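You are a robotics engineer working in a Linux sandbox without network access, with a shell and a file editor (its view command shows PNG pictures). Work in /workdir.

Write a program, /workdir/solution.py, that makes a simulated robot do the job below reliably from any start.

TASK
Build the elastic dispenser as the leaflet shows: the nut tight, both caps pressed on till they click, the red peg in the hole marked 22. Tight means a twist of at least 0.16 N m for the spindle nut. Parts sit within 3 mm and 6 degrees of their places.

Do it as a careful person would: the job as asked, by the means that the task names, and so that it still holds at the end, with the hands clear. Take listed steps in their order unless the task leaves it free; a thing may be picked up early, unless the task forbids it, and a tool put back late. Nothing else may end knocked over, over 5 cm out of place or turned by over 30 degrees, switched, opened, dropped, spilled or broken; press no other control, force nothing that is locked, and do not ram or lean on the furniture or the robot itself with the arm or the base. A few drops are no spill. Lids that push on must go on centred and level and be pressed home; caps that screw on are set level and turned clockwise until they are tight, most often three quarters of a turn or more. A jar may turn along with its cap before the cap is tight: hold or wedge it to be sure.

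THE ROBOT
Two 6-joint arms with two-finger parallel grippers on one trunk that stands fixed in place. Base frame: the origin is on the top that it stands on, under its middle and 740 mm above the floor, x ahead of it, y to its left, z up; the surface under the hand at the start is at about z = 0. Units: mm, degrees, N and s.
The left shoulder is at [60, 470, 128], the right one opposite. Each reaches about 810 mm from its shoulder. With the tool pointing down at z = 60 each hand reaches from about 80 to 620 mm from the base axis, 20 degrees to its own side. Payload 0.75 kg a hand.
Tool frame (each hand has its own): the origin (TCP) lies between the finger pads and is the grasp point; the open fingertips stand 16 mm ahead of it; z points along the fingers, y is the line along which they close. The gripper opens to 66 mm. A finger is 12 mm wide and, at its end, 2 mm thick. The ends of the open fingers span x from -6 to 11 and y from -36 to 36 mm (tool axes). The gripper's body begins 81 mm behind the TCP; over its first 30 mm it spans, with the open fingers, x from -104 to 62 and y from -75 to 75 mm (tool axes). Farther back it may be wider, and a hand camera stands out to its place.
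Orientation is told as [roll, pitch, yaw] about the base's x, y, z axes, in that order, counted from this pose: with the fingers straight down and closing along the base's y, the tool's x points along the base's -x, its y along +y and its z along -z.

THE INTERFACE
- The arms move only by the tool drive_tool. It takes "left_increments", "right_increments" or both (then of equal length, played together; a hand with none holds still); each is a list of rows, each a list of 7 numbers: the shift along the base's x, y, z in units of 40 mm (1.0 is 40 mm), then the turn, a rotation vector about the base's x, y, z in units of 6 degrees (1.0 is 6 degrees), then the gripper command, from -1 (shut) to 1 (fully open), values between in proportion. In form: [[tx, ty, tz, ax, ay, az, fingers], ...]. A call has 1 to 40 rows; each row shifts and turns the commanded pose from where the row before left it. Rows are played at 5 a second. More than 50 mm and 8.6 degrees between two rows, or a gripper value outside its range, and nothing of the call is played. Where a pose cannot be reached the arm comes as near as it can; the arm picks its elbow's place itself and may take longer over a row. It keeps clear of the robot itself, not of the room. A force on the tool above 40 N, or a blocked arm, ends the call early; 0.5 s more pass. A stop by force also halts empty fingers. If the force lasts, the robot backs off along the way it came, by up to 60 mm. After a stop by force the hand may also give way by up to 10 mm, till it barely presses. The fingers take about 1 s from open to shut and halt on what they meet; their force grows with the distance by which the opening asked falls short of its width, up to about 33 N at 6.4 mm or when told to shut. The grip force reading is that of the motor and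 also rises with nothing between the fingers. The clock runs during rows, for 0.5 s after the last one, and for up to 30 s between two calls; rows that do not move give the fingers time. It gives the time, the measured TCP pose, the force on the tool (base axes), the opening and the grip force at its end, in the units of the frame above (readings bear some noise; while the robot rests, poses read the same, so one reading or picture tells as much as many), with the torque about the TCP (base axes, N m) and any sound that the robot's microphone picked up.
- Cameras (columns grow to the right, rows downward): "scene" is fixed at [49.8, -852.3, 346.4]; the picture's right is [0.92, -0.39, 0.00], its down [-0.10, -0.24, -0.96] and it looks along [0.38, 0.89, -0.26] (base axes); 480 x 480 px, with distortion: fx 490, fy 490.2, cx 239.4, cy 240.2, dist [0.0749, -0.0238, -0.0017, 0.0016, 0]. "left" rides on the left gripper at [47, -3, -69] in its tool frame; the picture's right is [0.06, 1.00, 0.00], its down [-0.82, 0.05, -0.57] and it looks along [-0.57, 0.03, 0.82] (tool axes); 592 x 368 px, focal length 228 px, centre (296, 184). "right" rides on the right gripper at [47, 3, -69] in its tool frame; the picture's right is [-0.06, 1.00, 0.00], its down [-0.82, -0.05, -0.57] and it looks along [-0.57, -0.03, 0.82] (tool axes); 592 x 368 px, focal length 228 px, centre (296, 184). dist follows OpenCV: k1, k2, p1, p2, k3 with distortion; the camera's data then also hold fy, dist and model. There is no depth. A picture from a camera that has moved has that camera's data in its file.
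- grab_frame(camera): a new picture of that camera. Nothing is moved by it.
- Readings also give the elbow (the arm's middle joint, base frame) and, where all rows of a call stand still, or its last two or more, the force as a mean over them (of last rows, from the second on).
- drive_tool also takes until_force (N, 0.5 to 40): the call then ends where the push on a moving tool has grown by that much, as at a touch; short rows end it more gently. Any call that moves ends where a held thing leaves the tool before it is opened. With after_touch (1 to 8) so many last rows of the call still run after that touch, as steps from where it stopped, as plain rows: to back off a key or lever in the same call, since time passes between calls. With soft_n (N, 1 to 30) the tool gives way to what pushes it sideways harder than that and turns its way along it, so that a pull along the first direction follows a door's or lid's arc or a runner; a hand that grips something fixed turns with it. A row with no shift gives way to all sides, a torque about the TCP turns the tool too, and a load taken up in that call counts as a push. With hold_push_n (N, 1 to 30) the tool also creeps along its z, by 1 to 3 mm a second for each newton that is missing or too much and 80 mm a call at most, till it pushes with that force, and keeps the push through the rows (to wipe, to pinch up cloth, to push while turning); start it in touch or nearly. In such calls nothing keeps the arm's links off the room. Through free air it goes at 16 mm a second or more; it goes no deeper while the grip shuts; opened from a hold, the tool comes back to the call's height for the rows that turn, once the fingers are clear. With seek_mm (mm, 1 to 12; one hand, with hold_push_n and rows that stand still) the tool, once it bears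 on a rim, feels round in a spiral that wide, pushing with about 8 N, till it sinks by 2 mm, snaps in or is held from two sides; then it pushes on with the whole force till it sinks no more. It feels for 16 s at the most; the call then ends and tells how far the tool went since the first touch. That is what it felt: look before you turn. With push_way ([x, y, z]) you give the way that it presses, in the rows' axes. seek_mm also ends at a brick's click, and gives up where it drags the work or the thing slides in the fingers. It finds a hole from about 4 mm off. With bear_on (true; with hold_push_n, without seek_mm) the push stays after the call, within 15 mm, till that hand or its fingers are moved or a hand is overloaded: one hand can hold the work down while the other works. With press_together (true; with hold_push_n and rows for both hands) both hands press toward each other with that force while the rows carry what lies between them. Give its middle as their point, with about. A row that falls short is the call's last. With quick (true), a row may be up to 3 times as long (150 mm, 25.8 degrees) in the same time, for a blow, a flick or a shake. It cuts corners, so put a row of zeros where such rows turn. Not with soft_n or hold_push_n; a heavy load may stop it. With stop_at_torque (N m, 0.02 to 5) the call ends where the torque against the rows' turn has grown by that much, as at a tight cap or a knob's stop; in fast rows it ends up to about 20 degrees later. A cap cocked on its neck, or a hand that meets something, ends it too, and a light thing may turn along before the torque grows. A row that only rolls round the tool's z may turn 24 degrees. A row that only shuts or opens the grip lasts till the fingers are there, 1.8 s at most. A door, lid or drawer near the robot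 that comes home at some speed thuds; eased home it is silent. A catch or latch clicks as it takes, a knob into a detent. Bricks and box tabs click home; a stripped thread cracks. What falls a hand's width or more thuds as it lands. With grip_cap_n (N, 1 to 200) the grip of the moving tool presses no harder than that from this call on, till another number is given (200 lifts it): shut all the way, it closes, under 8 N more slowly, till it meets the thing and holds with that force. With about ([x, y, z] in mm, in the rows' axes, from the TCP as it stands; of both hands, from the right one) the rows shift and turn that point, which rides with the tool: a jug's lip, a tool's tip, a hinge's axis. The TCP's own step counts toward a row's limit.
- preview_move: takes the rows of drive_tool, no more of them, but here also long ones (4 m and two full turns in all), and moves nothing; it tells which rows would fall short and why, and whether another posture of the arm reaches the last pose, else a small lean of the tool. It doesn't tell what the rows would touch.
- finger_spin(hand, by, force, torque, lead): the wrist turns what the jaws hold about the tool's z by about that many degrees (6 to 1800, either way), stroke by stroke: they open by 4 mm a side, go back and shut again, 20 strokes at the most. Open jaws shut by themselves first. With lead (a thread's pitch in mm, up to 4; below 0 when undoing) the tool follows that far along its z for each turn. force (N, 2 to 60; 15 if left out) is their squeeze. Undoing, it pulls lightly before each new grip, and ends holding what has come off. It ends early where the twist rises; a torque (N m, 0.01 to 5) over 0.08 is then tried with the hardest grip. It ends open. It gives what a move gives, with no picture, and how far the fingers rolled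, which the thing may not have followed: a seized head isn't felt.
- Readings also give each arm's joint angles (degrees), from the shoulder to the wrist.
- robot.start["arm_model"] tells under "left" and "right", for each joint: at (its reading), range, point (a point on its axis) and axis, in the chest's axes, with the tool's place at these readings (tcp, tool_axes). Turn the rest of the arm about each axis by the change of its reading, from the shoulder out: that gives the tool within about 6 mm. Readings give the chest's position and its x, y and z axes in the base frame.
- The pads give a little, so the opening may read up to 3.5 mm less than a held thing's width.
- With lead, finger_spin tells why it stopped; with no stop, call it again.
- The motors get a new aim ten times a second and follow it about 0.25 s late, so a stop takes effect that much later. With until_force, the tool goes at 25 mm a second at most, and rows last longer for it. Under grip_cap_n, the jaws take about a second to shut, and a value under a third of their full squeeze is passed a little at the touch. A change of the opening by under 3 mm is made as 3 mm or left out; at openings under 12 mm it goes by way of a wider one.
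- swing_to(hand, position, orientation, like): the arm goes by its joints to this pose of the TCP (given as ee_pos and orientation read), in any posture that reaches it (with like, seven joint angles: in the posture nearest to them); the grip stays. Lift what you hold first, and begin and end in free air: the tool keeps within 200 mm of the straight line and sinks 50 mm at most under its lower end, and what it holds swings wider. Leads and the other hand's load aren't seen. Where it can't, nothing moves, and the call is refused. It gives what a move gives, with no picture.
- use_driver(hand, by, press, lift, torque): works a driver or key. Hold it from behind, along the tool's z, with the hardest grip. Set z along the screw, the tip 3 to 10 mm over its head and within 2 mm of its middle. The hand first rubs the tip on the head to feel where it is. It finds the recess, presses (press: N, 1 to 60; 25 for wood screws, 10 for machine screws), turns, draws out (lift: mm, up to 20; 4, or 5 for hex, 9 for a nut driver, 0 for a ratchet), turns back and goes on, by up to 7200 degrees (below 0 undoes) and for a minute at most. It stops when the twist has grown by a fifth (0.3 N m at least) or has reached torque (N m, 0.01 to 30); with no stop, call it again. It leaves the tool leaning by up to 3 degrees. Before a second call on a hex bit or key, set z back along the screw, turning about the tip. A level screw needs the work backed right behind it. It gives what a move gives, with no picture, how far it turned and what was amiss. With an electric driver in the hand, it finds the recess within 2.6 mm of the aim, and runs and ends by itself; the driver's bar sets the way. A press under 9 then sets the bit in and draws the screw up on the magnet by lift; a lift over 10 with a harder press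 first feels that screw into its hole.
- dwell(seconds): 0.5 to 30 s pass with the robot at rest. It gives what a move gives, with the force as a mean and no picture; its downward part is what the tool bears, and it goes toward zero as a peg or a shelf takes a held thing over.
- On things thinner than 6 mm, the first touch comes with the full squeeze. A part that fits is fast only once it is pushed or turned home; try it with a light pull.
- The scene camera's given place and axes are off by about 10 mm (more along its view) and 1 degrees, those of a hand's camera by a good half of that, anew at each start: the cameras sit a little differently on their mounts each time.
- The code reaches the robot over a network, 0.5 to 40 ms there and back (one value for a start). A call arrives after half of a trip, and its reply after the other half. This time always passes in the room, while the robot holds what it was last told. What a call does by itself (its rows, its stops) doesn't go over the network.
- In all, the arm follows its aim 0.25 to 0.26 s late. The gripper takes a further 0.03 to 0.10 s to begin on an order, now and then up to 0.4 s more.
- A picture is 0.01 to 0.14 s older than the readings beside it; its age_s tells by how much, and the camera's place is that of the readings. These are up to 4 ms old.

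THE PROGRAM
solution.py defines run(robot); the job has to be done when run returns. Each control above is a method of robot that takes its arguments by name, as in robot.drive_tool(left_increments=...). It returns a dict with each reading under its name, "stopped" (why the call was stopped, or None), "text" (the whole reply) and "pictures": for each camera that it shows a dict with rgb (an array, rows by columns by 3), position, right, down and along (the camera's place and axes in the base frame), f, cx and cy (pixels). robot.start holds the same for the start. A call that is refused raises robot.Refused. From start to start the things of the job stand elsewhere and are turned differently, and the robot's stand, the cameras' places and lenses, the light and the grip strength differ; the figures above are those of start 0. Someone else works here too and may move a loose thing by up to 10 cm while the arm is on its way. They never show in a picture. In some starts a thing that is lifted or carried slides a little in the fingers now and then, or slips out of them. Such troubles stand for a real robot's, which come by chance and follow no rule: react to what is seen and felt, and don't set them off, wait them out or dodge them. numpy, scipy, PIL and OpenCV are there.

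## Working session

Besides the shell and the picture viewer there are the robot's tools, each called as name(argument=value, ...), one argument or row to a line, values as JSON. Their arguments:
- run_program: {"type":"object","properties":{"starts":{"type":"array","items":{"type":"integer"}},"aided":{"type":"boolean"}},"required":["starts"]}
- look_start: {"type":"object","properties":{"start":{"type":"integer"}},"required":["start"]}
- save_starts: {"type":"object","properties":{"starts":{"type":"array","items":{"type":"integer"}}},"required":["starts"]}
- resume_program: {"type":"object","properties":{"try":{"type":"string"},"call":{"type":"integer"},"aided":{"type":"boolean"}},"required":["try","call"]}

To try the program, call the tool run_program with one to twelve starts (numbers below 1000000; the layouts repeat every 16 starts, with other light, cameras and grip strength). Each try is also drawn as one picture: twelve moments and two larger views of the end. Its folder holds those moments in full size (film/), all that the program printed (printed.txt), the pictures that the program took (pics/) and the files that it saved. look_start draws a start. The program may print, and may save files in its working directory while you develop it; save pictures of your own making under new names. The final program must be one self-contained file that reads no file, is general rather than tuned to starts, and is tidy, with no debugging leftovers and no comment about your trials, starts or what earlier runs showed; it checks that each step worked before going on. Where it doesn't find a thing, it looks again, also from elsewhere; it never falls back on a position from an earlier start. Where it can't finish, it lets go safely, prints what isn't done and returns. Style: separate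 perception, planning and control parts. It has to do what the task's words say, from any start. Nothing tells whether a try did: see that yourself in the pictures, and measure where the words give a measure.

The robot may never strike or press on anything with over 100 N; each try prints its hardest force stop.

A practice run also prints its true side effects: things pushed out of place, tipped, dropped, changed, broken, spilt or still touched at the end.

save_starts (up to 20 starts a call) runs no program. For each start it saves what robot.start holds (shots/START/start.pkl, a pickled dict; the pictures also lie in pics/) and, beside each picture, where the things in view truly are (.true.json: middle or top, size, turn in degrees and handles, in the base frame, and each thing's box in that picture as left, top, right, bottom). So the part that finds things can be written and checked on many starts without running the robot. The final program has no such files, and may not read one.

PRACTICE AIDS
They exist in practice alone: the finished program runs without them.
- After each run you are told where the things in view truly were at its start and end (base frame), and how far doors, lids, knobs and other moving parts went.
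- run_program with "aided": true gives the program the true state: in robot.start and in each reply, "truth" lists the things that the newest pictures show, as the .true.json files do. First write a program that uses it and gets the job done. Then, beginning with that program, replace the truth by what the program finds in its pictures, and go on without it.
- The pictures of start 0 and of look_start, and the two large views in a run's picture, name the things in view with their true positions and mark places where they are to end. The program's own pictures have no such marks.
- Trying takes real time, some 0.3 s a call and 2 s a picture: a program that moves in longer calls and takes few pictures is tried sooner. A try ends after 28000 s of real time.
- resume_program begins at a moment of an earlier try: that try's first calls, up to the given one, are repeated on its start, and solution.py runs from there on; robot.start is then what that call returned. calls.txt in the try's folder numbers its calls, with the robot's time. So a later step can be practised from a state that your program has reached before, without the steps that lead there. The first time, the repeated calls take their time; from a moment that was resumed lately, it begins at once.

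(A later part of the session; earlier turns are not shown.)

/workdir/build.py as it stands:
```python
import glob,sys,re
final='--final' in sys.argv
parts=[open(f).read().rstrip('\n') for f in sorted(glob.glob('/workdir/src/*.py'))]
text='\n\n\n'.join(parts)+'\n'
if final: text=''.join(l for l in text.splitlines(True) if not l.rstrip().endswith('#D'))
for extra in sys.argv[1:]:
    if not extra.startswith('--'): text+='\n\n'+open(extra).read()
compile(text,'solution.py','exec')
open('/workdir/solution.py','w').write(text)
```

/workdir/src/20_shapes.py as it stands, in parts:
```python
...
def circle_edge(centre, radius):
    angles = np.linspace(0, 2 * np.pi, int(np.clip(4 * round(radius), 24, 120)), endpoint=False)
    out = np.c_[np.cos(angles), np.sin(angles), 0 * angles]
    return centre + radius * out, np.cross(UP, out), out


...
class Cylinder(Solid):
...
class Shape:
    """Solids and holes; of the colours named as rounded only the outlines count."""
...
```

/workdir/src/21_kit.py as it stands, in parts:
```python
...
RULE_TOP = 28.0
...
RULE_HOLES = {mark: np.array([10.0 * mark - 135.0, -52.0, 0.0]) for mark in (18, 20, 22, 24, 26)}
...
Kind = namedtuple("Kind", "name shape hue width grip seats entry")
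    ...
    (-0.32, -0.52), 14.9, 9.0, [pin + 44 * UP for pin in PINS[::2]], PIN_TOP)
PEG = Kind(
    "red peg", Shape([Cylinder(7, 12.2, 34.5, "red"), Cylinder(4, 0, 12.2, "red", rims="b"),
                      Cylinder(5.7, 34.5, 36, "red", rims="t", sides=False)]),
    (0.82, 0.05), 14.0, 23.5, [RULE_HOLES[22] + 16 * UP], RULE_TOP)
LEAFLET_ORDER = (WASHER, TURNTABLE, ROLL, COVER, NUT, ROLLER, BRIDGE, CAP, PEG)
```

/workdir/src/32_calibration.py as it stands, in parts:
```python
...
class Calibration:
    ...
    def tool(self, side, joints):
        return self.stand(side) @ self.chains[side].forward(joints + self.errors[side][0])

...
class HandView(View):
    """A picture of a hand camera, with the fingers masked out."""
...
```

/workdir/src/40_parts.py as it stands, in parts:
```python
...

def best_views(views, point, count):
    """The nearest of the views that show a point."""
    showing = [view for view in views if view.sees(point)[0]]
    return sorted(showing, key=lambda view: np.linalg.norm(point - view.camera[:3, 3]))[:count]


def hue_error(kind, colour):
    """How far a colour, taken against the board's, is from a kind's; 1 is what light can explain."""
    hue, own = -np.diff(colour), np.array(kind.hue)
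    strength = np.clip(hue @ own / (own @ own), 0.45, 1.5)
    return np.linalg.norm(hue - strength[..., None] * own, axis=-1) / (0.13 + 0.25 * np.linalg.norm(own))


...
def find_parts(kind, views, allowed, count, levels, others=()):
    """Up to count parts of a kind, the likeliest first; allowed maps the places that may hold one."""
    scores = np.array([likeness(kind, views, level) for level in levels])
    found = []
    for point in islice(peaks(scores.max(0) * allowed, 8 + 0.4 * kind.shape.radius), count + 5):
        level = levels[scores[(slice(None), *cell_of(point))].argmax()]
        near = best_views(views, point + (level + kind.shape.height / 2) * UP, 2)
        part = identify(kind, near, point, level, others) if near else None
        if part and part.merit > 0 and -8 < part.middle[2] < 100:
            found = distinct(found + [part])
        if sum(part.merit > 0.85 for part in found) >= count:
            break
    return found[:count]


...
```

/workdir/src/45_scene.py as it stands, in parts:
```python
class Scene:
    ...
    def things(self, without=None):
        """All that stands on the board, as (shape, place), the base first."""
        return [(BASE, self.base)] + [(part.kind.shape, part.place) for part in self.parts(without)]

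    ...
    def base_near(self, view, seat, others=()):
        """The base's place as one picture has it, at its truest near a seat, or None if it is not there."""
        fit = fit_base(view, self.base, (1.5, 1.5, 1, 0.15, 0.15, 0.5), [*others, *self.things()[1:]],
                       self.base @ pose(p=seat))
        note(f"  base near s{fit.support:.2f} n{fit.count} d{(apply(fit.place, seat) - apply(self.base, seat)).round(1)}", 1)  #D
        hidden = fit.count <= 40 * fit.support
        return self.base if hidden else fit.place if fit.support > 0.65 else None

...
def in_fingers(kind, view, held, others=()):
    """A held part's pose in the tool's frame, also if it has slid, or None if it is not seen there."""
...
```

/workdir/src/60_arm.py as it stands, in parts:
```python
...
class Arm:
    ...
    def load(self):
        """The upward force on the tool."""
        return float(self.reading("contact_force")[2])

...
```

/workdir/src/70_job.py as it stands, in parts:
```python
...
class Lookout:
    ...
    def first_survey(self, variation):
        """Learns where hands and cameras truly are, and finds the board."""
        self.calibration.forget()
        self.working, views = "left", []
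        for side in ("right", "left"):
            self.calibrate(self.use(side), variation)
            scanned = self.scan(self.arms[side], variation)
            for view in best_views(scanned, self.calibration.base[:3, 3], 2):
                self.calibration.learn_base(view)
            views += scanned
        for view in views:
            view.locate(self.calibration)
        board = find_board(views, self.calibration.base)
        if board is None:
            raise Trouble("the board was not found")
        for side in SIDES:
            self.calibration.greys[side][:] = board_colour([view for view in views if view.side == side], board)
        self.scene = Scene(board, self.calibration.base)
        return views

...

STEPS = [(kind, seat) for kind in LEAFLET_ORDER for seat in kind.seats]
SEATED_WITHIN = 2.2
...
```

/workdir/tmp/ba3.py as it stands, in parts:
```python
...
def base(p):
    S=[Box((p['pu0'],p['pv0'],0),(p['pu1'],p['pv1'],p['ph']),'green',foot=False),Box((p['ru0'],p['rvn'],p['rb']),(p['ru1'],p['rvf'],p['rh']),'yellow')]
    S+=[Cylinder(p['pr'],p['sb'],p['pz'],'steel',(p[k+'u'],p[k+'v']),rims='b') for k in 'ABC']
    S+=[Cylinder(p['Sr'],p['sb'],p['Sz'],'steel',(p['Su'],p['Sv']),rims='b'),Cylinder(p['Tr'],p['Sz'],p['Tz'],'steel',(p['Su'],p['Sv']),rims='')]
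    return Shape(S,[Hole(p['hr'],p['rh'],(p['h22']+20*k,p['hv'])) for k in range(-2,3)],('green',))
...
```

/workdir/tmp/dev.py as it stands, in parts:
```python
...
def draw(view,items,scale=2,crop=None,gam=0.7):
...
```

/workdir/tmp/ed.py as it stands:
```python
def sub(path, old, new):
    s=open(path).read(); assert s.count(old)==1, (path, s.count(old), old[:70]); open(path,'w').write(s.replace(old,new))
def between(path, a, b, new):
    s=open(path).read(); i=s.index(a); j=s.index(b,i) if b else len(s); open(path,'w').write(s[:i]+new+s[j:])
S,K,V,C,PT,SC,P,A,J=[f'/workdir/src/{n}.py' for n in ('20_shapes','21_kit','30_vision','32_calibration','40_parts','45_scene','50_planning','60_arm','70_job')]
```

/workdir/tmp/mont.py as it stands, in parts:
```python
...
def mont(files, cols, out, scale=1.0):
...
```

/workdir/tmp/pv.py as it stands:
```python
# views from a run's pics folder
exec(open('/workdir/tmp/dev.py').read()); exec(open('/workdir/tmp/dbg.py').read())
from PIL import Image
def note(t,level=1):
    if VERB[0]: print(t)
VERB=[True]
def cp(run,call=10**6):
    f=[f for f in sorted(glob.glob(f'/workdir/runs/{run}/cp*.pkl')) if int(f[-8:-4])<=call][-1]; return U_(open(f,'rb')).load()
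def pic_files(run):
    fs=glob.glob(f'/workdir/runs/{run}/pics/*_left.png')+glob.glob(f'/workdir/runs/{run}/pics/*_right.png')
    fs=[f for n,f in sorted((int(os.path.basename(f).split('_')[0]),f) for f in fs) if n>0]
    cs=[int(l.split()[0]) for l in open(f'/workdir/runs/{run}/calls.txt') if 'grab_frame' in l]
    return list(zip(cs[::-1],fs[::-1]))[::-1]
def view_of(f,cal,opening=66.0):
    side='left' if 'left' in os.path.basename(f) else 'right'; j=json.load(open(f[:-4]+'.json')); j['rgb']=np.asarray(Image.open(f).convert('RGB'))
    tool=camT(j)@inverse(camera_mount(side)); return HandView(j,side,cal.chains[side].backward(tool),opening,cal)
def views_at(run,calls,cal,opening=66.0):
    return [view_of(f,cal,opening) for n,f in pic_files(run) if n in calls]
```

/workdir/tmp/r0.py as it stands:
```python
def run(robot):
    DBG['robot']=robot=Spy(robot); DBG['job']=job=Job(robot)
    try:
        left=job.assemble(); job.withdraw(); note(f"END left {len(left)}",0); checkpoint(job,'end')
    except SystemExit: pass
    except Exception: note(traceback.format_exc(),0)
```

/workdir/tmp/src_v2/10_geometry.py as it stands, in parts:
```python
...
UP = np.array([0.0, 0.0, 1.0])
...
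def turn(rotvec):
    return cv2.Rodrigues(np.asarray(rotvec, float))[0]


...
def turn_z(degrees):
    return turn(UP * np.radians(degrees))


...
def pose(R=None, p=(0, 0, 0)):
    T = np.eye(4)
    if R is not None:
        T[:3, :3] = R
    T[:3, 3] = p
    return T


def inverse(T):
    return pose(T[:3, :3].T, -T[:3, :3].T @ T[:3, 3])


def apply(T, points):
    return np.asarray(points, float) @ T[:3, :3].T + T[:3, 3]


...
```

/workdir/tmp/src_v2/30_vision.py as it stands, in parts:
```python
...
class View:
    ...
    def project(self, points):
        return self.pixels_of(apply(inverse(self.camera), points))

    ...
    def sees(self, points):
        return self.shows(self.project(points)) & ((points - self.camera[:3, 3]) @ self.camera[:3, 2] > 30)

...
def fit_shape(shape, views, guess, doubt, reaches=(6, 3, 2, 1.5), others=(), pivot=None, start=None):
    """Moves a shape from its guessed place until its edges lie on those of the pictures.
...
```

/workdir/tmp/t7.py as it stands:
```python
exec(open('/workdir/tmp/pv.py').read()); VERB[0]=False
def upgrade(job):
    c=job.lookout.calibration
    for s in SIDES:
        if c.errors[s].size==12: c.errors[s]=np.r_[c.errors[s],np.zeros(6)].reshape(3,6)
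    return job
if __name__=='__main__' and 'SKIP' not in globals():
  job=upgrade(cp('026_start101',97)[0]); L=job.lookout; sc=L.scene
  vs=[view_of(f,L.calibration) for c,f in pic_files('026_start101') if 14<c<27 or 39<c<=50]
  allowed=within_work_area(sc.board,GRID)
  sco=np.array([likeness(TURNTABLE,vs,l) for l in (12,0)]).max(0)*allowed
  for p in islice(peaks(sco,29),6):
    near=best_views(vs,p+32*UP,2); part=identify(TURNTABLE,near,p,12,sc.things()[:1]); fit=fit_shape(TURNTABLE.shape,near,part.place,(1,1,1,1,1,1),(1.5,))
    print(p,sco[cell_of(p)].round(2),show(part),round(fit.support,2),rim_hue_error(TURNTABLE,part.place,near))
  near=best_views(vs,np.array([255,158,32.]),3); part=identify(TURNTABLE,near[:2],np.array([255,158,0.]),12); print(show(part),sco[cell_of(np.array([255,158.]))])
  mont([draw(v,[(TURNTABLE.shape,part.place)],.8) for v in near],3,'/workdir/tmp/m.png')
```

View /workdir/tmp/m.png

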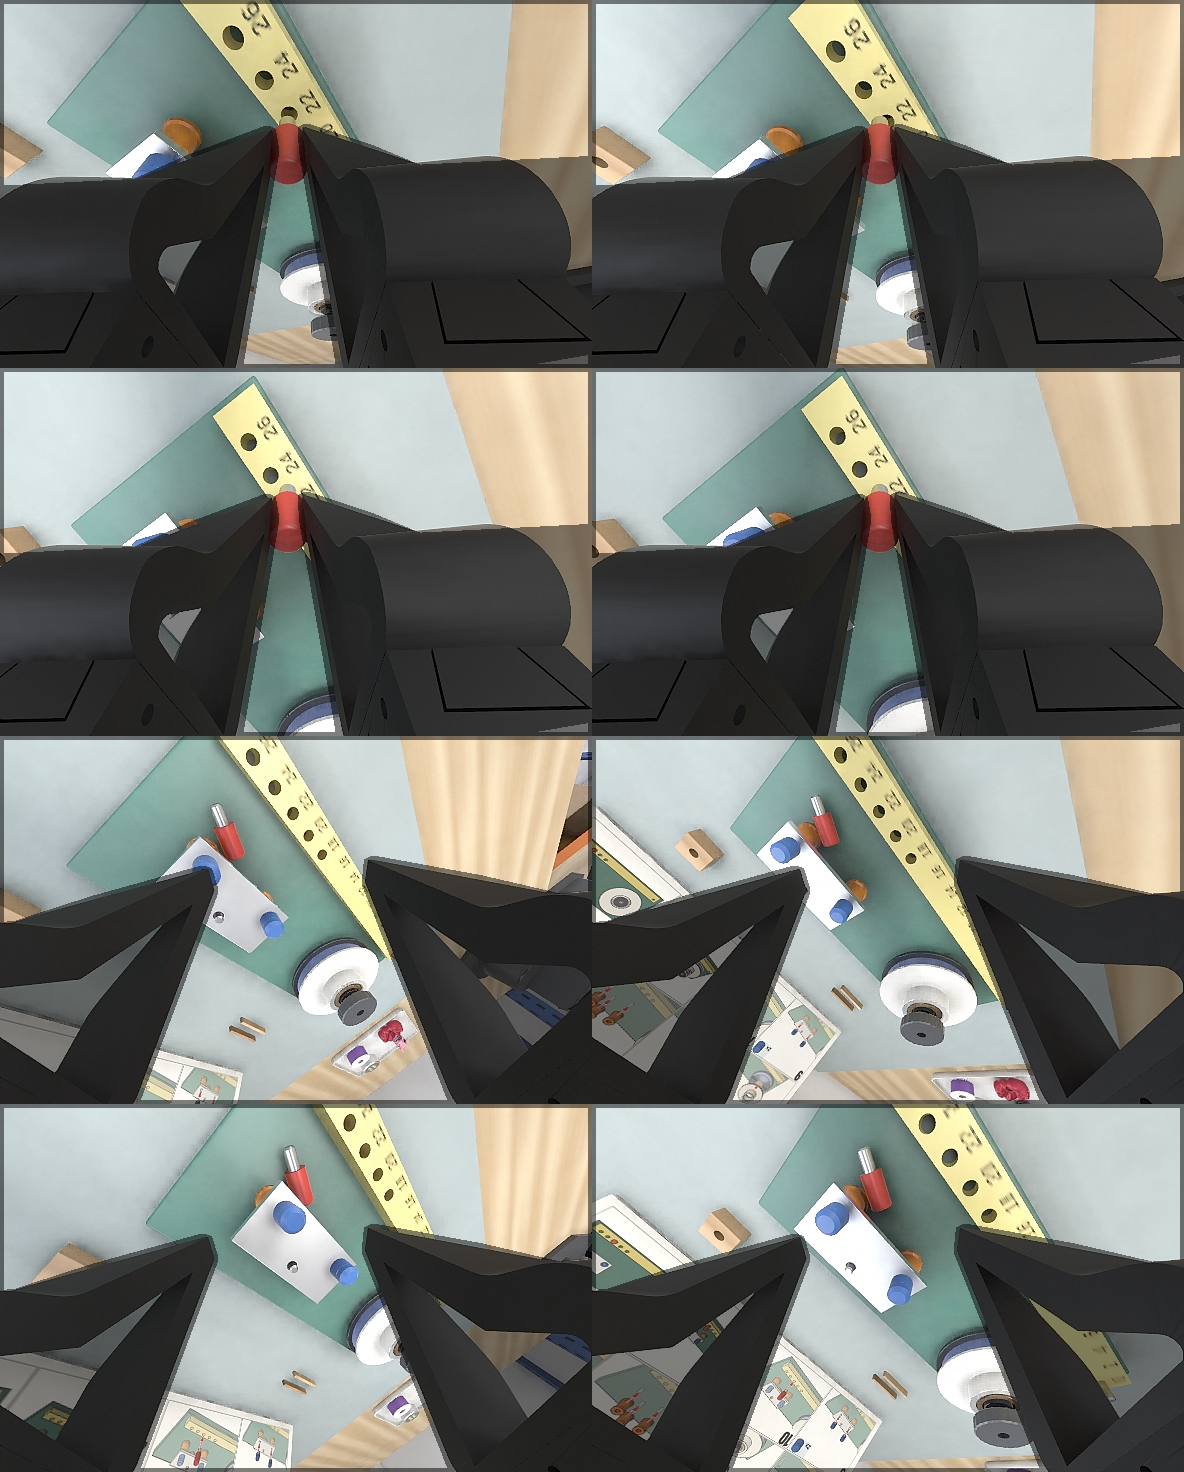

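```bash
cd /workdir && export OMP_NUM_THREADS=1 OPENBLAS_NUM_THREADS=1 && grep -h -A12 '"length peg"' shots/0/pics/*.true.json | head -30; python - <<'EOF'
import json,glob
for f in glob.glob('/workdir/shots/0/pics/*.true.json'):
    for t in json.load(open(f))['things']:
        if 'peg' in t['name']: print(t)
EOF
cat > tmp/t11.py <<'EOF'
SKIP=1
exec(open('/workdir/tmp/t7.py').read())
run='026_start105'
job=upgrade(cp(run,743)[0]); L=job.lookout; sc=L.scene
pf=pic_files(run)
vs=[view_of(f,L.calibration,66) for c,f in pf if c in (757,759,831,833)]
for v in vs:
    b=sc.base_near(v,RULE_HOLES[22]); v.camera=sc.base@inverse(b)@v.camera
res=[]
for h in (12,14,15,16,17,18):
  for r in (3.6,4.0):
    sh=Shape([Cylinder(7,h,34.5,'red'),Cylinder(r,0,h,'metal',rims='b'),Cylinder(5.7,34.5,36,'red',rims='t',sides=False)])
    k=PEG._replace(shape=sh); best=None
    for yaw in range(0,360,30):
        R=turn_z(yaw)@turn([0,np.pi/2,0]); g=pose(R,np.array([353,-54,33.])-R[:,2]*18)
        f=fit_shape(sh,vs,g,(6,6,4,8,8,20),(8,5,3,2,1.5,1),sc.things(),pivot=pose(p=(353,-54,33)))
        if best is None or f.support>best.support: best=f
    print(h,r,round(best.support,2),best.count,apply(best.place,18*UP),best.place[:3,2]); res.append((best.support,sh,best.place))
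s,sh,T=max(res,key=lambda r:r[0])
ims=[]
for v in vs:
    c=v.project(apply(T,18*UP)); ims.append(draw(v,[(sh,T)],5,(c[0]-50,c[1]-50,100,100)))
mont(ims,4,'/workdir/tmp/m.png')
EOF
python tmp/t11.py
```

```text
{"time_s": 0.0, "things": [{"name": "dispenser base", "centre": [354.0, 21.0, 49.0], "size": [310.0, 150.0, 74.0], "yaw": -90.0, "tilt": 0, "foot_top_z": [12.0, 86.0], "box": [0, 21, 300, 174]}, {"name": "brake washer", "centre": [494.0, 156.0, 23.0], "size": [38.0, 38.0, 6.0], "yaw": -90.0, "tilt": 0, "foot_top_z": [20.0, 26.0], "box": [262, 198, 287, 219]}, {"name": "reel turntable", "centre": [203.0, 261.0, 33.0], "size": [104.0, 104.0, 41.0], "yaw": 77.0, "tilt": 0, "foot_top_z": [12.0, 53.0], "box": [344, 0, 435, 33]}, {"name": "elastic roll", "centre": [498.0, 324.0, 29.0], "size": [94.0, 94.0, 34.0], "yaw": -114.0, "tilt": 0, "foot_top_z": [12.0, 46.0], "box": [348, 189, 409, 239]}, {"name": "reel cover", "centre": [456.0, -335.0, 22.0], "size": [104.0, 104.0, 20.0], "yaw": 14.0, "tilt": 0, "foot_top_z": [12.0, 32.0]}, {"name": "guide roller", "centre": [486.0, -175.0, 24.0], "size": [21.0, 21.0, 24.0], "yaw": -4.0, "tilt": 0, "foot_top_z": [12.0, 36.0]}, {"name": "guide roller", "centre": [426.0, 208.0, 24.0], "size": [21.0, 21.0, 24.0], "yaw": -87.0, "tilt": 0, "foot_top_z": [12.0, 36.0], "box": [305, 163, 322, 184]}, {"name": "guide roller", "centre": [478.0, -132.0, 24.0], "size": [21.0, 21.0, 24.0], "yaw": -94.0, "tilt": 0, "foot_top_z": [12.0, 36.0]}, {"name": "bridge plate", "centre": [255.0, -233.0, 27.0], "size": [86.0, 44.0, 5.0], "yaw": -90.0, "tilt": 0, "foot_top_z": [24.0, 29.0]}, {"name": "length peg", "centre": [529.0, 70.0, 30.0], "size": [14.0, 14.0, 36.0], "yaw": -141.0, "tilt": 0, "foot_top_z": [12.0, 48.0], "box": [212, 217, 225, 236]},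 {"name": "spindle nut", "centre": [378.0, -206.0, 20.0], "size": [42.0, 42.0, 16.0], "yaw": -179.0, "tilt": 0, "foot_top_z": [12.0, 28.0], "box": [0, 111, 5, 130]}, {"name": "pin cap", "centre": [312.0, -338.0, 21.0], "size": [15.0, 15.0, 17.0], "yaw": 111.0, "tilt": 0, "foot_top_z": [12.0, 29.0]}, {"name": "pin cap", "centre": [320.0, -242.0, 21.0], "size": [15.0, 15.0, 17.0], "yaw": -32.0, "tilt": 0, "foot_top_z": [12.0, 29.0]}, {"name": "dispenser kit board", "centre": [479.0, 21.0, 14.0], "size": [720.0, 580.0, 27.0], "yaw": -90.0, "tilt": 0, "foot_top_z": [0.0, 27.0], "box": [0, 0, 505, 308]}, {"name": "red scrunchie", "centre": [360.0, 464.0, 14.0], "corners": [[386.0, 451.0, 13.0], [376.0, 486.0, 13.0], [334.0, 477.0, 14.0], [347.0, 439.0, 13.0]], "top_z": 26.0, "own_corners": [[337.0, 480.0, 14.0], [340.0, 444.0, 13.0], [384.0, 446.0, 13.0], [383.0, 480.0, 14.0]], "lies_open": 0.71, "box": [482, 119, 532, 160]}, {"name": "dispenser leaflet", "centre": [662.0, 20.0, 145.0], "size": [420.0, 193.0, 265.0], "yaw": -90.0, "tilt": 0, "foot_top_z": [12.0, 277.0], "box": [9, 229, 316, 368]}]}
--
{"time_s": 0.0, "things": [{"name": "dispenser base", "centre": [354.0, 21.0, 49.0], "size": [310.0, 150.0, 74.0], "yaw": -90.0, "tilt": 0, "foot_top_z": [12.0, 86.0], "box": [257, 0, 579, 142]}, {"name": "brake washer", "centre": [494.0, 156.0, 23.0], "size": [38.0, 38.0, 6.0], "yaw": -90.0, "tilt": 0, "foot_top_z": [20.0, 26.0]}, {"name": "reel turntable", "centre": [203.0, 261.0, 33.0], "size": [104.0, 104.0, 41.0], "yaw": 77.0, "tilt": 0, "foot_top_z": [12.0, 53.0]}, {"name": "elastic roll", "centre": [498.0, 324.0, 29.0], "size": [94.0, 94.0, 34.0], "yaw": -114.0, "tilt": 0, "foot_top_z": [12.0, 46.0], "box": [521, 153, 592, 183]}, {"name": "reel cover", "centre": [456.0, -335.0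, 22.0], "size": [104.0, 104.0, 20.0], "yaw": 14.0, "tilt": 0, "foot_top_z": [12.0, 32.0], "box": [94, 116, 171, 173]}, {"name": "guide roller", "centre": [486.0, -175.0, 24.0], "size": [21.0, 21.0, 24.0], "yaw": -4.0, "tilt": 0, "foot_top_z": [12.0, 36.0], "box": [234, 161, 251, 182]}, {"name": "guide roller", "centre": [426.0, 208.0, 24.0], "size": [21.0, 21.0, 24.0], "yaw": -87.0, "tilt": 0, "foot_top_z": [12.0, 36.0], "box": [499, 130, 531, 152]}, {"name": "guide roller", "centre": [478.0, -132.0, 24.0], "size": [21.0, 21.0, 24.0], "yaw": -94.0, "tilt": 0, "foot_top_z": [12.0, 36.0], "box": [262, 157, 278, 178]}, {"name": "bridge plate", "centre": [255.0, -233.0, 27.0], "size": [86.0, 44.0, 5.0], "yaw": -90.0, "tilt": 0, "foot_top_z": [24.0, 29.0]}, {"name": "length peg", "centre": [529.0, 70.0, 30.0], "size": [14.0, 14.0, 36.0], "yaw": -141.0, "tilt": 0, "foot_top_z": [12.0, 48.0]}, {"name": "spindle nut", "centre": [378.0, -206.0, 20.0], "size": [42.0, 42.0, 16.0], "yaw": -179.0, "tilt": 0, "foot_top_z": [12.0, 28.0], "box": [188, 81, 224, 118]}, {"name": "pin cap", "centre": [312.0, -338.0, 21.0], "size": [15.0, 15.0, 17.0], "yaw": 111.0, "tilt": 0, "foot_top_z": [12.0, 29.0], "box": [56, 26, 83, 45]}, {"name": "pin cap", "centre": [320.0, -242.0, 21.0], "size": [15.0, 15.0, 17.0], "yaw": -32.0, "tilt": 0, "foot_top_z": [12.0, 29.0], "box": [152, 37, 172, 55]}, {"name": "dispenser kit board", "centre": [479.0, 21.0, 14.0], "size": [720.0, 580.0, 27.0], "yaw": -90.0, "tilt": 0, "foot_top_z": [0.0, 27.0], "box": [57, 0, 592, 268]}, {"name": "red scrunchie", "centre": [360.0, 464.0, 14.0], "corners": [[386.0, 451.0, 13.0], [376.0, 486.0, 13.0], [334.0, 477.0, 14.0], [347.0, 439.0, 13.0]], "top_z": 26.0, "own_corners": [[337.0, 480.0, 14.0], [340.0, 444.0, 13.0], [384.0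, 446.0, 13.0], [383.0, 480.0, 14.0]], "lies_open": 0.71}, {"name": "dispenser leaflet", "centre": [662.0, 20.0, 145.0], "size": [420.0, 193.0, 265.0], "yaw": -90.0, "tilt": 0, "foot_top_z": [12.0, 277.0], "box": [225, 204, 497, 368]}]}
--
{"time_s": 0.0, "things": [{"name": "dispenser base", "centre": [354.0, 21.0, 49.0], "size": [310.0, 150.0, 74.0], "yaw": -90.0, "tilt": 0, "foot_top_z": [12.0, 86.0], "box": [142, 235, 270, 321]}, {"name": "brake washer", "centre": [494.0, 156.0, 23.0], "size": [38.0, 38.0, 6.0], "yaw": -90.0, "tilt": 0, "foot_top_z": [20.0, 26.0], "box": [229, 248, 247, 255]}, {"name": "reel turntable", "centre": [203.0, 261.0, 33.0], "size": [104.0, 104.0, 41.0], "yaw": 77.0, "tilt": 0, "foot_top_z": [12.0, 53.0], "box": [81, 242, 122, 268]}, {"name": "elastic roll", "centre": [498.0, 324.0, 29.0], "size": [94.0, 94.0, 34.0], "yaw": -114.0, "tilt": 0, "foot_top_z": [12.0, 46.0], "box": [194, 224, 231, 244]}, {"name": "reel cover", "centre": [456.0, -335.0, 22.0], "size": [104.0, 104.0, 20.0], "yaw": 14.0, "tilt": 0, "foot_top_z": [12.0, 32.0], "box": [320, 335, 401, 378]}, {"name": "guide roller", "centre": [486.0, -175.0, 24.0], "size": [21.0, 21.0, 24.0], "yaw": -4.0, "tilt": 0, "foot_top_z": [12.0, 36.0], "box": [307, 294, 321, 313]}, {"name": "guide roller", "centre": [426.0, 208.0, 24.0], "size": [21.0, 21.0, 24.0], "yaw": -87.0, "tilt": 0, "foot_top_z": [12.0, 36.0], "box": [197, 243, 206, 253]}, {"name": "guide roller", "centre": [478.0, -132.0, 24.0], "size": [21.0, 21.0, 24.0], "yaw": -94.0, "tilt": 0, "foot_top_z": [12.0, 36.0], "box": [289, 286, 303, 304]}, {"name": "bridge plate", "centre": [255.0, -233.0, 27.0], "size": [86.0, 44.0, 5.0], "yaw": -90.0, "tilt": 0, "foot_top_z": [24.0, 29.0], "box": [169, 327, 220, 364]}, {"name": "length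 peg", "centre": [529.0, 70.0, 30.0], "size": [14.0, 14.0, 36.0], "yaw": -141.0, "tilt": 0, "foot_top_z": [12.0, 48.0], "box": [266, 248, 272, 266]}, {"name": "spindle nut", "centre": [378.0, -206.0, 20.0], "size": [42.0, 42.0, 16.0], "yaw": -179.0, "tilt": 0, "foot_top_z": [12.0, 28.0], "box": [250, 314, 278, 332]}, {"name": "pin cap", "centre": [312.0, -338.0, 21.0], "size": [15.0, 15.0, 17.0], "yaw": 111.0, "tilt": 0, "foot_top_z": [12.0, 29.0], "box": [258, 367, 271, 385]}, {"name": "pin cap", "centre": [320.0, -242.0, 21.0], "size": [15.0, 15.0, 17.0], "yaw": -32.0, "tilt": 0, "foot_top_z": [12.0, 29.0], "box": [233, 334, 244, 349]}, {"name": "dispenser kit board", "centre": [479.0, 21.0, 14.0], "size": [720.0, 580.0, 27.0], "yaw": -90.0, "tilt": 0, "foot_top_z": [0.0, 27.0], "box": [84, 227, 483, 416]}, {"name": "red scrunchie", "centre": [360.0, 464.0, 14.0], "corners": [[386.0, 451.0, 13.0], [376.0, 486.0, 13.0], [334.0, 477.0, 14.0], [347.0, 439.0, 13.0]], "top_z": 26.0, "own_corners": [[337.0, 480.0, 14.0], [340.0, 444.0, 13.0], [384.0, 446.0, 13.0], [383.0, 480.0, 14.0]], "lies_open": 0.71, "box": [136, 226, 158, 237]}, {"name": "dispenser leaflet", "centre": [662.0, 20.0, 145.0], "size": [420.0, 193.0, 265.0], "yaw": -90.0, "tilt": 0, "foot_top_z": [12.0, 277.0], "box": [253, 131, 447, 305]}]}
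{'name': 'length peg', 'centre': [529.0, 70.0, 30.0], 'size': [14.0, 14.0, 36.0], 'yaw': -141.0, 'tilt': 0, 'foot_top_z': [12.0, 48.0], 'box': [266, 248, 272, 266]}
{'name': 'length peg', 'centre': [529.0, 70.0, 30.0], 'size': [14.0, 14.0, 36.0], 'yaw': -141.0, 'tilt': 0, 'foot_top_z': [12.0, 48.0]}
{'name': 'length peg', 'centre': [529.0, 70.0, 30.0], 'size': [14.0, 14.0, 36.0], 'yaw': -141.0, 'tilt': 0, 'foot_top_z': [12.0, 48.0], 'box': [212, 217, 225, 236]}
12 3.6 0.74 320 [352.18 -53.57  33.08] [0.34 0.94 0.02]
12 4.0 0.71 297 [352.16 -53.53  32.97] [0.35 0.94 0.03]
14 3.6 0.72 308 [351.67 -55.01  33.04] [0.34 0.94 0.04]
14 4.0 0.72 299 [351.72 -54.84  32.76] [0.34 0.94 0.07]
15 3.6 0.69 305 [351.86 -54.51  33.06] [0.34 0.94 0.02]
15 4.0 0.62 268 [351.8  -54.49  33.01] [0.35 0.94 0.02]
16 3.6 0.68 295 [351.83 -54.41  33.15] [0.35 0.94 0.  ]
16 4.0 0.66 281 [351.76 -54.31  33.12] [0.36 0.93 0.  ]
17 3.6 0.65 291 [351.88 -54.48  33.26] [ 0.34  0.94 -0.01]
17 4.0 0.65 292 [351.94 -54.4   33.83] [ 0.34  0.94 -0.09]
18 3.6 0.65 287 [351.92 -54.26  33.39] [ 0.35  0.94 -0.04]
18 4.0 0.61 269 [351.96 -54.32  33.9 ] [ 0.34  0.94 -0.09]
```

View /workdir/tmp/m.png

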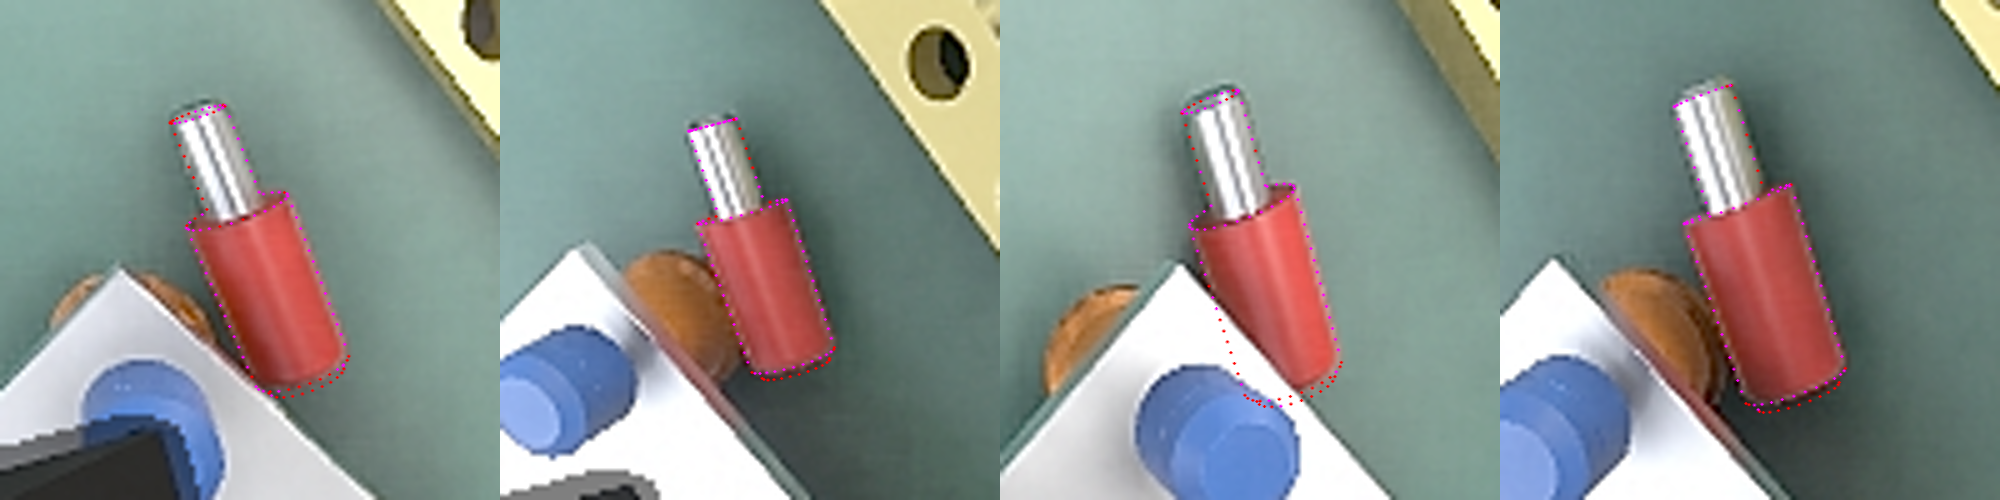

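```bash
cd /workdir && ls runs/026_start101 | grep -v "^cp\|^k" ; for r in 101 103 124 115; do grep -A30 "== red peg" runs/026_start$r/dbg.txt | grep "seat \|down\|entered" | cut -c1-120 | head -5; echo; done; grep -l -i "peg" runs/026_start101/*.txt runs/026_start101/*.json 2>/dev/null
```

```text
calls.txt
dbg.txt
film
film.png
pics
printed.txt
solution.py
1057 entered [0.1 0.5 5.3] F[0. 1. 2.]
1059 down -0.4 [0.1 0.1 0.3] F[1. 1. 2.]


859 entered [ 0.2 -0.2  5.6] F[ 1. -4.  1.]
860 down 0.2 [ 0.5 -0.   0.9] F[ 0. -2.  2.]
867 seat peg[303 -55  45]t0m0.93 [-0.8  0.2 -1.3]

984 entered [ 0.4 -0.3  6.4] F[-0. -1.  1.]

runs/026_start101/dbg.txt
runs/026_start101/printed.txt
```

```bash
cd /workdir && export OMP_NUM_THREADS=1 OPENBLAS_NUM_THREADS=1 && cat > tmp/e1.py <<'EOF'
exec(open('/workdir/tmp/ed.py').read())
between(K,"PEG = Kind(","LEAFLET_ORDER",'''PEG = Kind(
    "red peg", Shape([Cylinder(7, 14, 35, "red"), Cylinder(6, 35, 36, "red", rims="t", sides=False),
                      Cylinder(3.9, 1.3, 14, "metal", rims="b"), Cylinder(2.8, 0, 1.3, "metal", rims="", sides=False)]),
    (0.82, 0.05), 14.0, 25.0, [RULE_HOLES[22] + 14 * UP], RULE_TOP)
''')
between(PT,"def best_views","def hue_error",'''def best_views(views, point, count, radius=8.0):
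    """The views that show most of a disc round a point, and from nearest by."""
    disc = np.concatenate([circle_edge(point, share * radius)[0] for share in (0.3, 1.0)])
    shown = [(view.sees(disc).mean(), view) for view in views]
    ranked = sorted(shown, key=lambda pair: -pair[0] / np.linalg.norm(point - pair[1].camera[:3, 3]))
    return [view for share, view in ranked if share > 0.4][:count]


''')
sub(PT,"near = best_views(views, point + (level + kind.shape.height / 2) * UP, 2)","near = best_views(views, point + (level + kind.shape.height / 2) * UP, 2, kind.shape.radius)")
sub(J,"best_views(scanned, self.calibration.base[:3, 3], 2)","best_views(scanned, self.calibration.base[:3, 3], 2, 70)")
EOF
python tmp/e1.py; cat > tmp/t12.py <<'EOF'
SKIP=1
exec(open('/workdir/tmp/t7.py').read()); VERB[0]=True
ims=[]
for r in (101,103,105,115,124):
    run=f'026_start{r}'
    c=[int(l.split()[0]) for l in open(f'/workdir/runs/{run}/dbg.txt') if '== hover red peg' in l][0]
    job,x,_=cp(run,c); upgrade(job); held=job.handler.carried[1].copy(); held[:3,3]-=1.5*held[:3,2]
    print(r)
    for f in sorted(glob.glob(f'/workdir/runs/{run}/k*sight*.pkl')):
        if c-12<int(os.path.basename(f)[1:5])<=c:
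            pic,side,q,w,items=pickle.load(open(f,'rb')); v=HandView(pic,side,q,w,job.lookout.calibration)
            h=in_fingers(PEG,v,held)
            ims.append(draw(v,[(PEG.shape,v.tool@(held if h is None else h))],3,(245,100,100,100)))
mont(ims,6,'/workdir/tmp/m.png')
EOF
python tmp/t12.py
```

```text
101
  in fingers s0.86 n43 turn[ 0.   1.7 -0. ] shift[-0.2  0.  -1.7]
  in fingers s0.78 n40 turn[ 0.5  2.1 -0.2] shift[-1.1 -0.1  0.3]
  in fingers s0.80 n40 turn[ 0.   1.9 -0. ] shift[-0.1 -0.  -1.7]
103
  in fingers s0.91 n50 turn[-0.   1.7  0. ] shift[ 1.5  0.  -2. ]
  in fingers s0.88 n49 turn[ 0.   0.9 -0. ] shift[ 1.4 -0.  -2.2]
105
  in fingers s0.81 n44 turn[ 0.6  3.9 -0.3] shift[ 1.5 -0.3 -1.1]
  in fingers s0.89 n49 turn[ 0.4  3.2 -0.2] shift[ 1.3 -0.3 -1.3]
  in fingers s0.89 n49 turn[ 0.6  2.1 -0.2] shift[ 1.1 -0.3 -1.5]
  in fingers s0.89 n49 turn[ 0.6  2.4 -0.2] shift[ 1.  -0.3 -1.2]
115
  in fingers s0.92 n47 turn[ 0.  2. -0.] shift[-0.6 -0.  -2.1]
  in fingers s0.96 n49 turn[ 0.4  3.  -0. ] shift[-0.2 -0.2 -2.1]
  in fingers s0.92 n47 turn[ 0.   2.1 -0. ] shift[-0.5  0.  -2.1]
  in fingers s0.96 n45 turn[-0.1  1.7  0. ] shift[-0.1  0.1 -0.8]
124
  in fingers s0.87 n45 turn[-0.2  1.8  0.1] shift[ 0.5  0.2 -1.9]
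```

View /workdir/tmp/m.png

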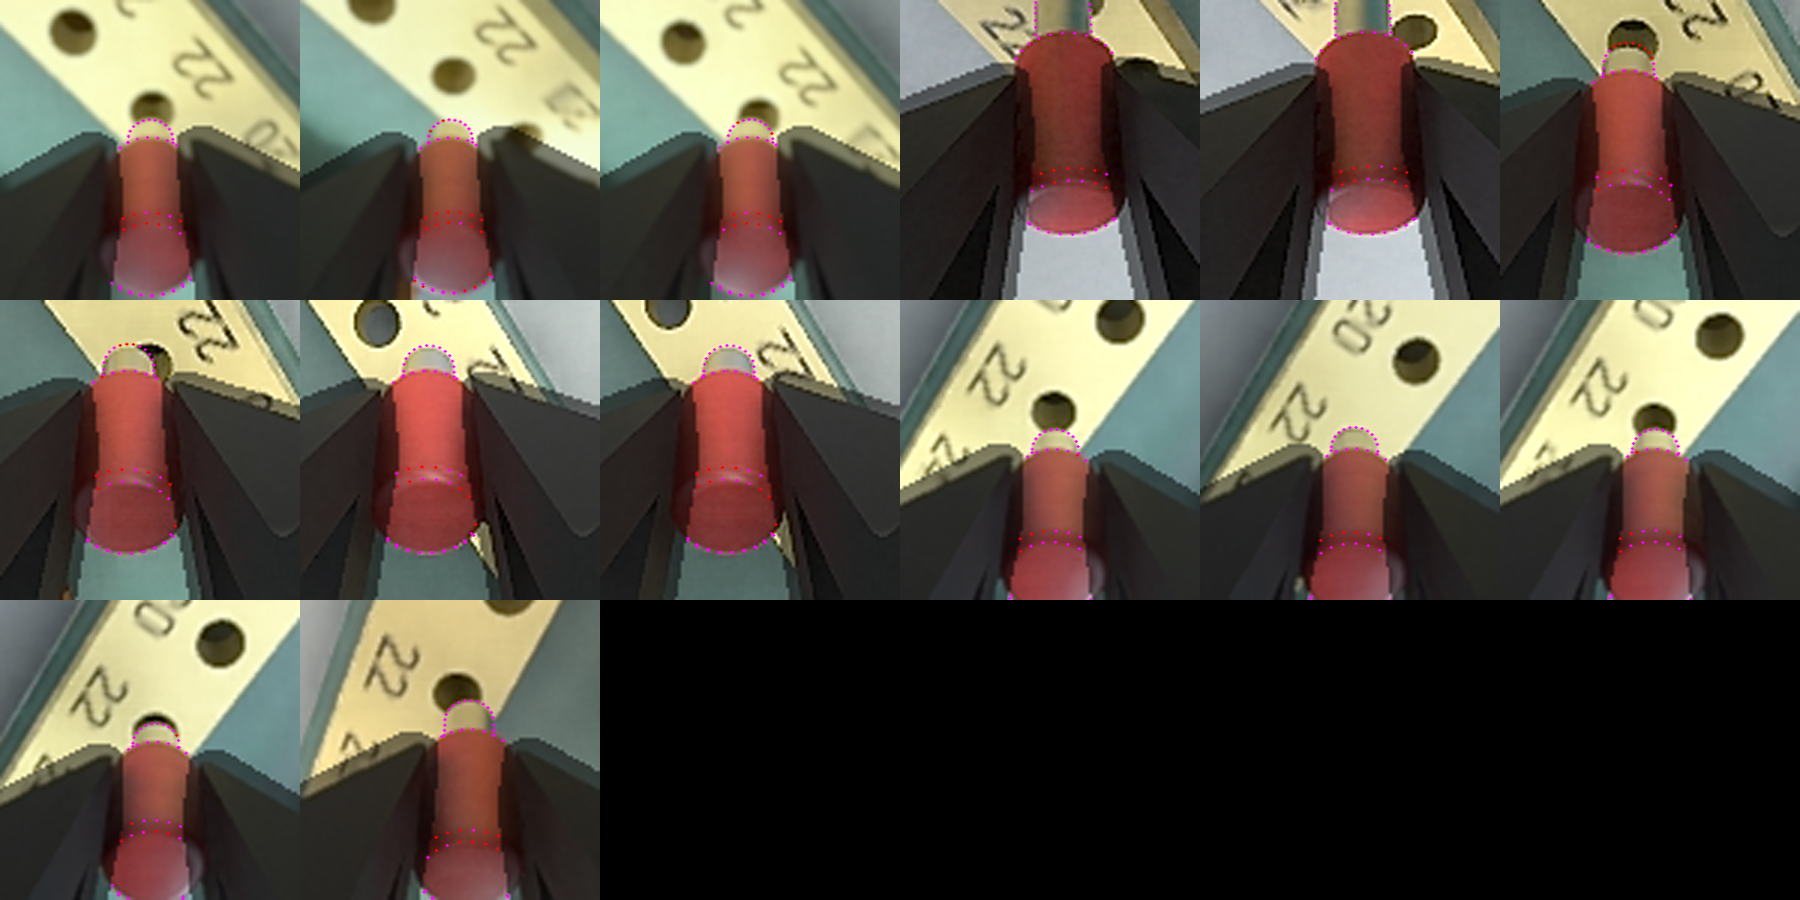

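```bash
cd /workdir && python build.py tmp/dbg.py tmp/r0.py
```

```text
(no output)
```

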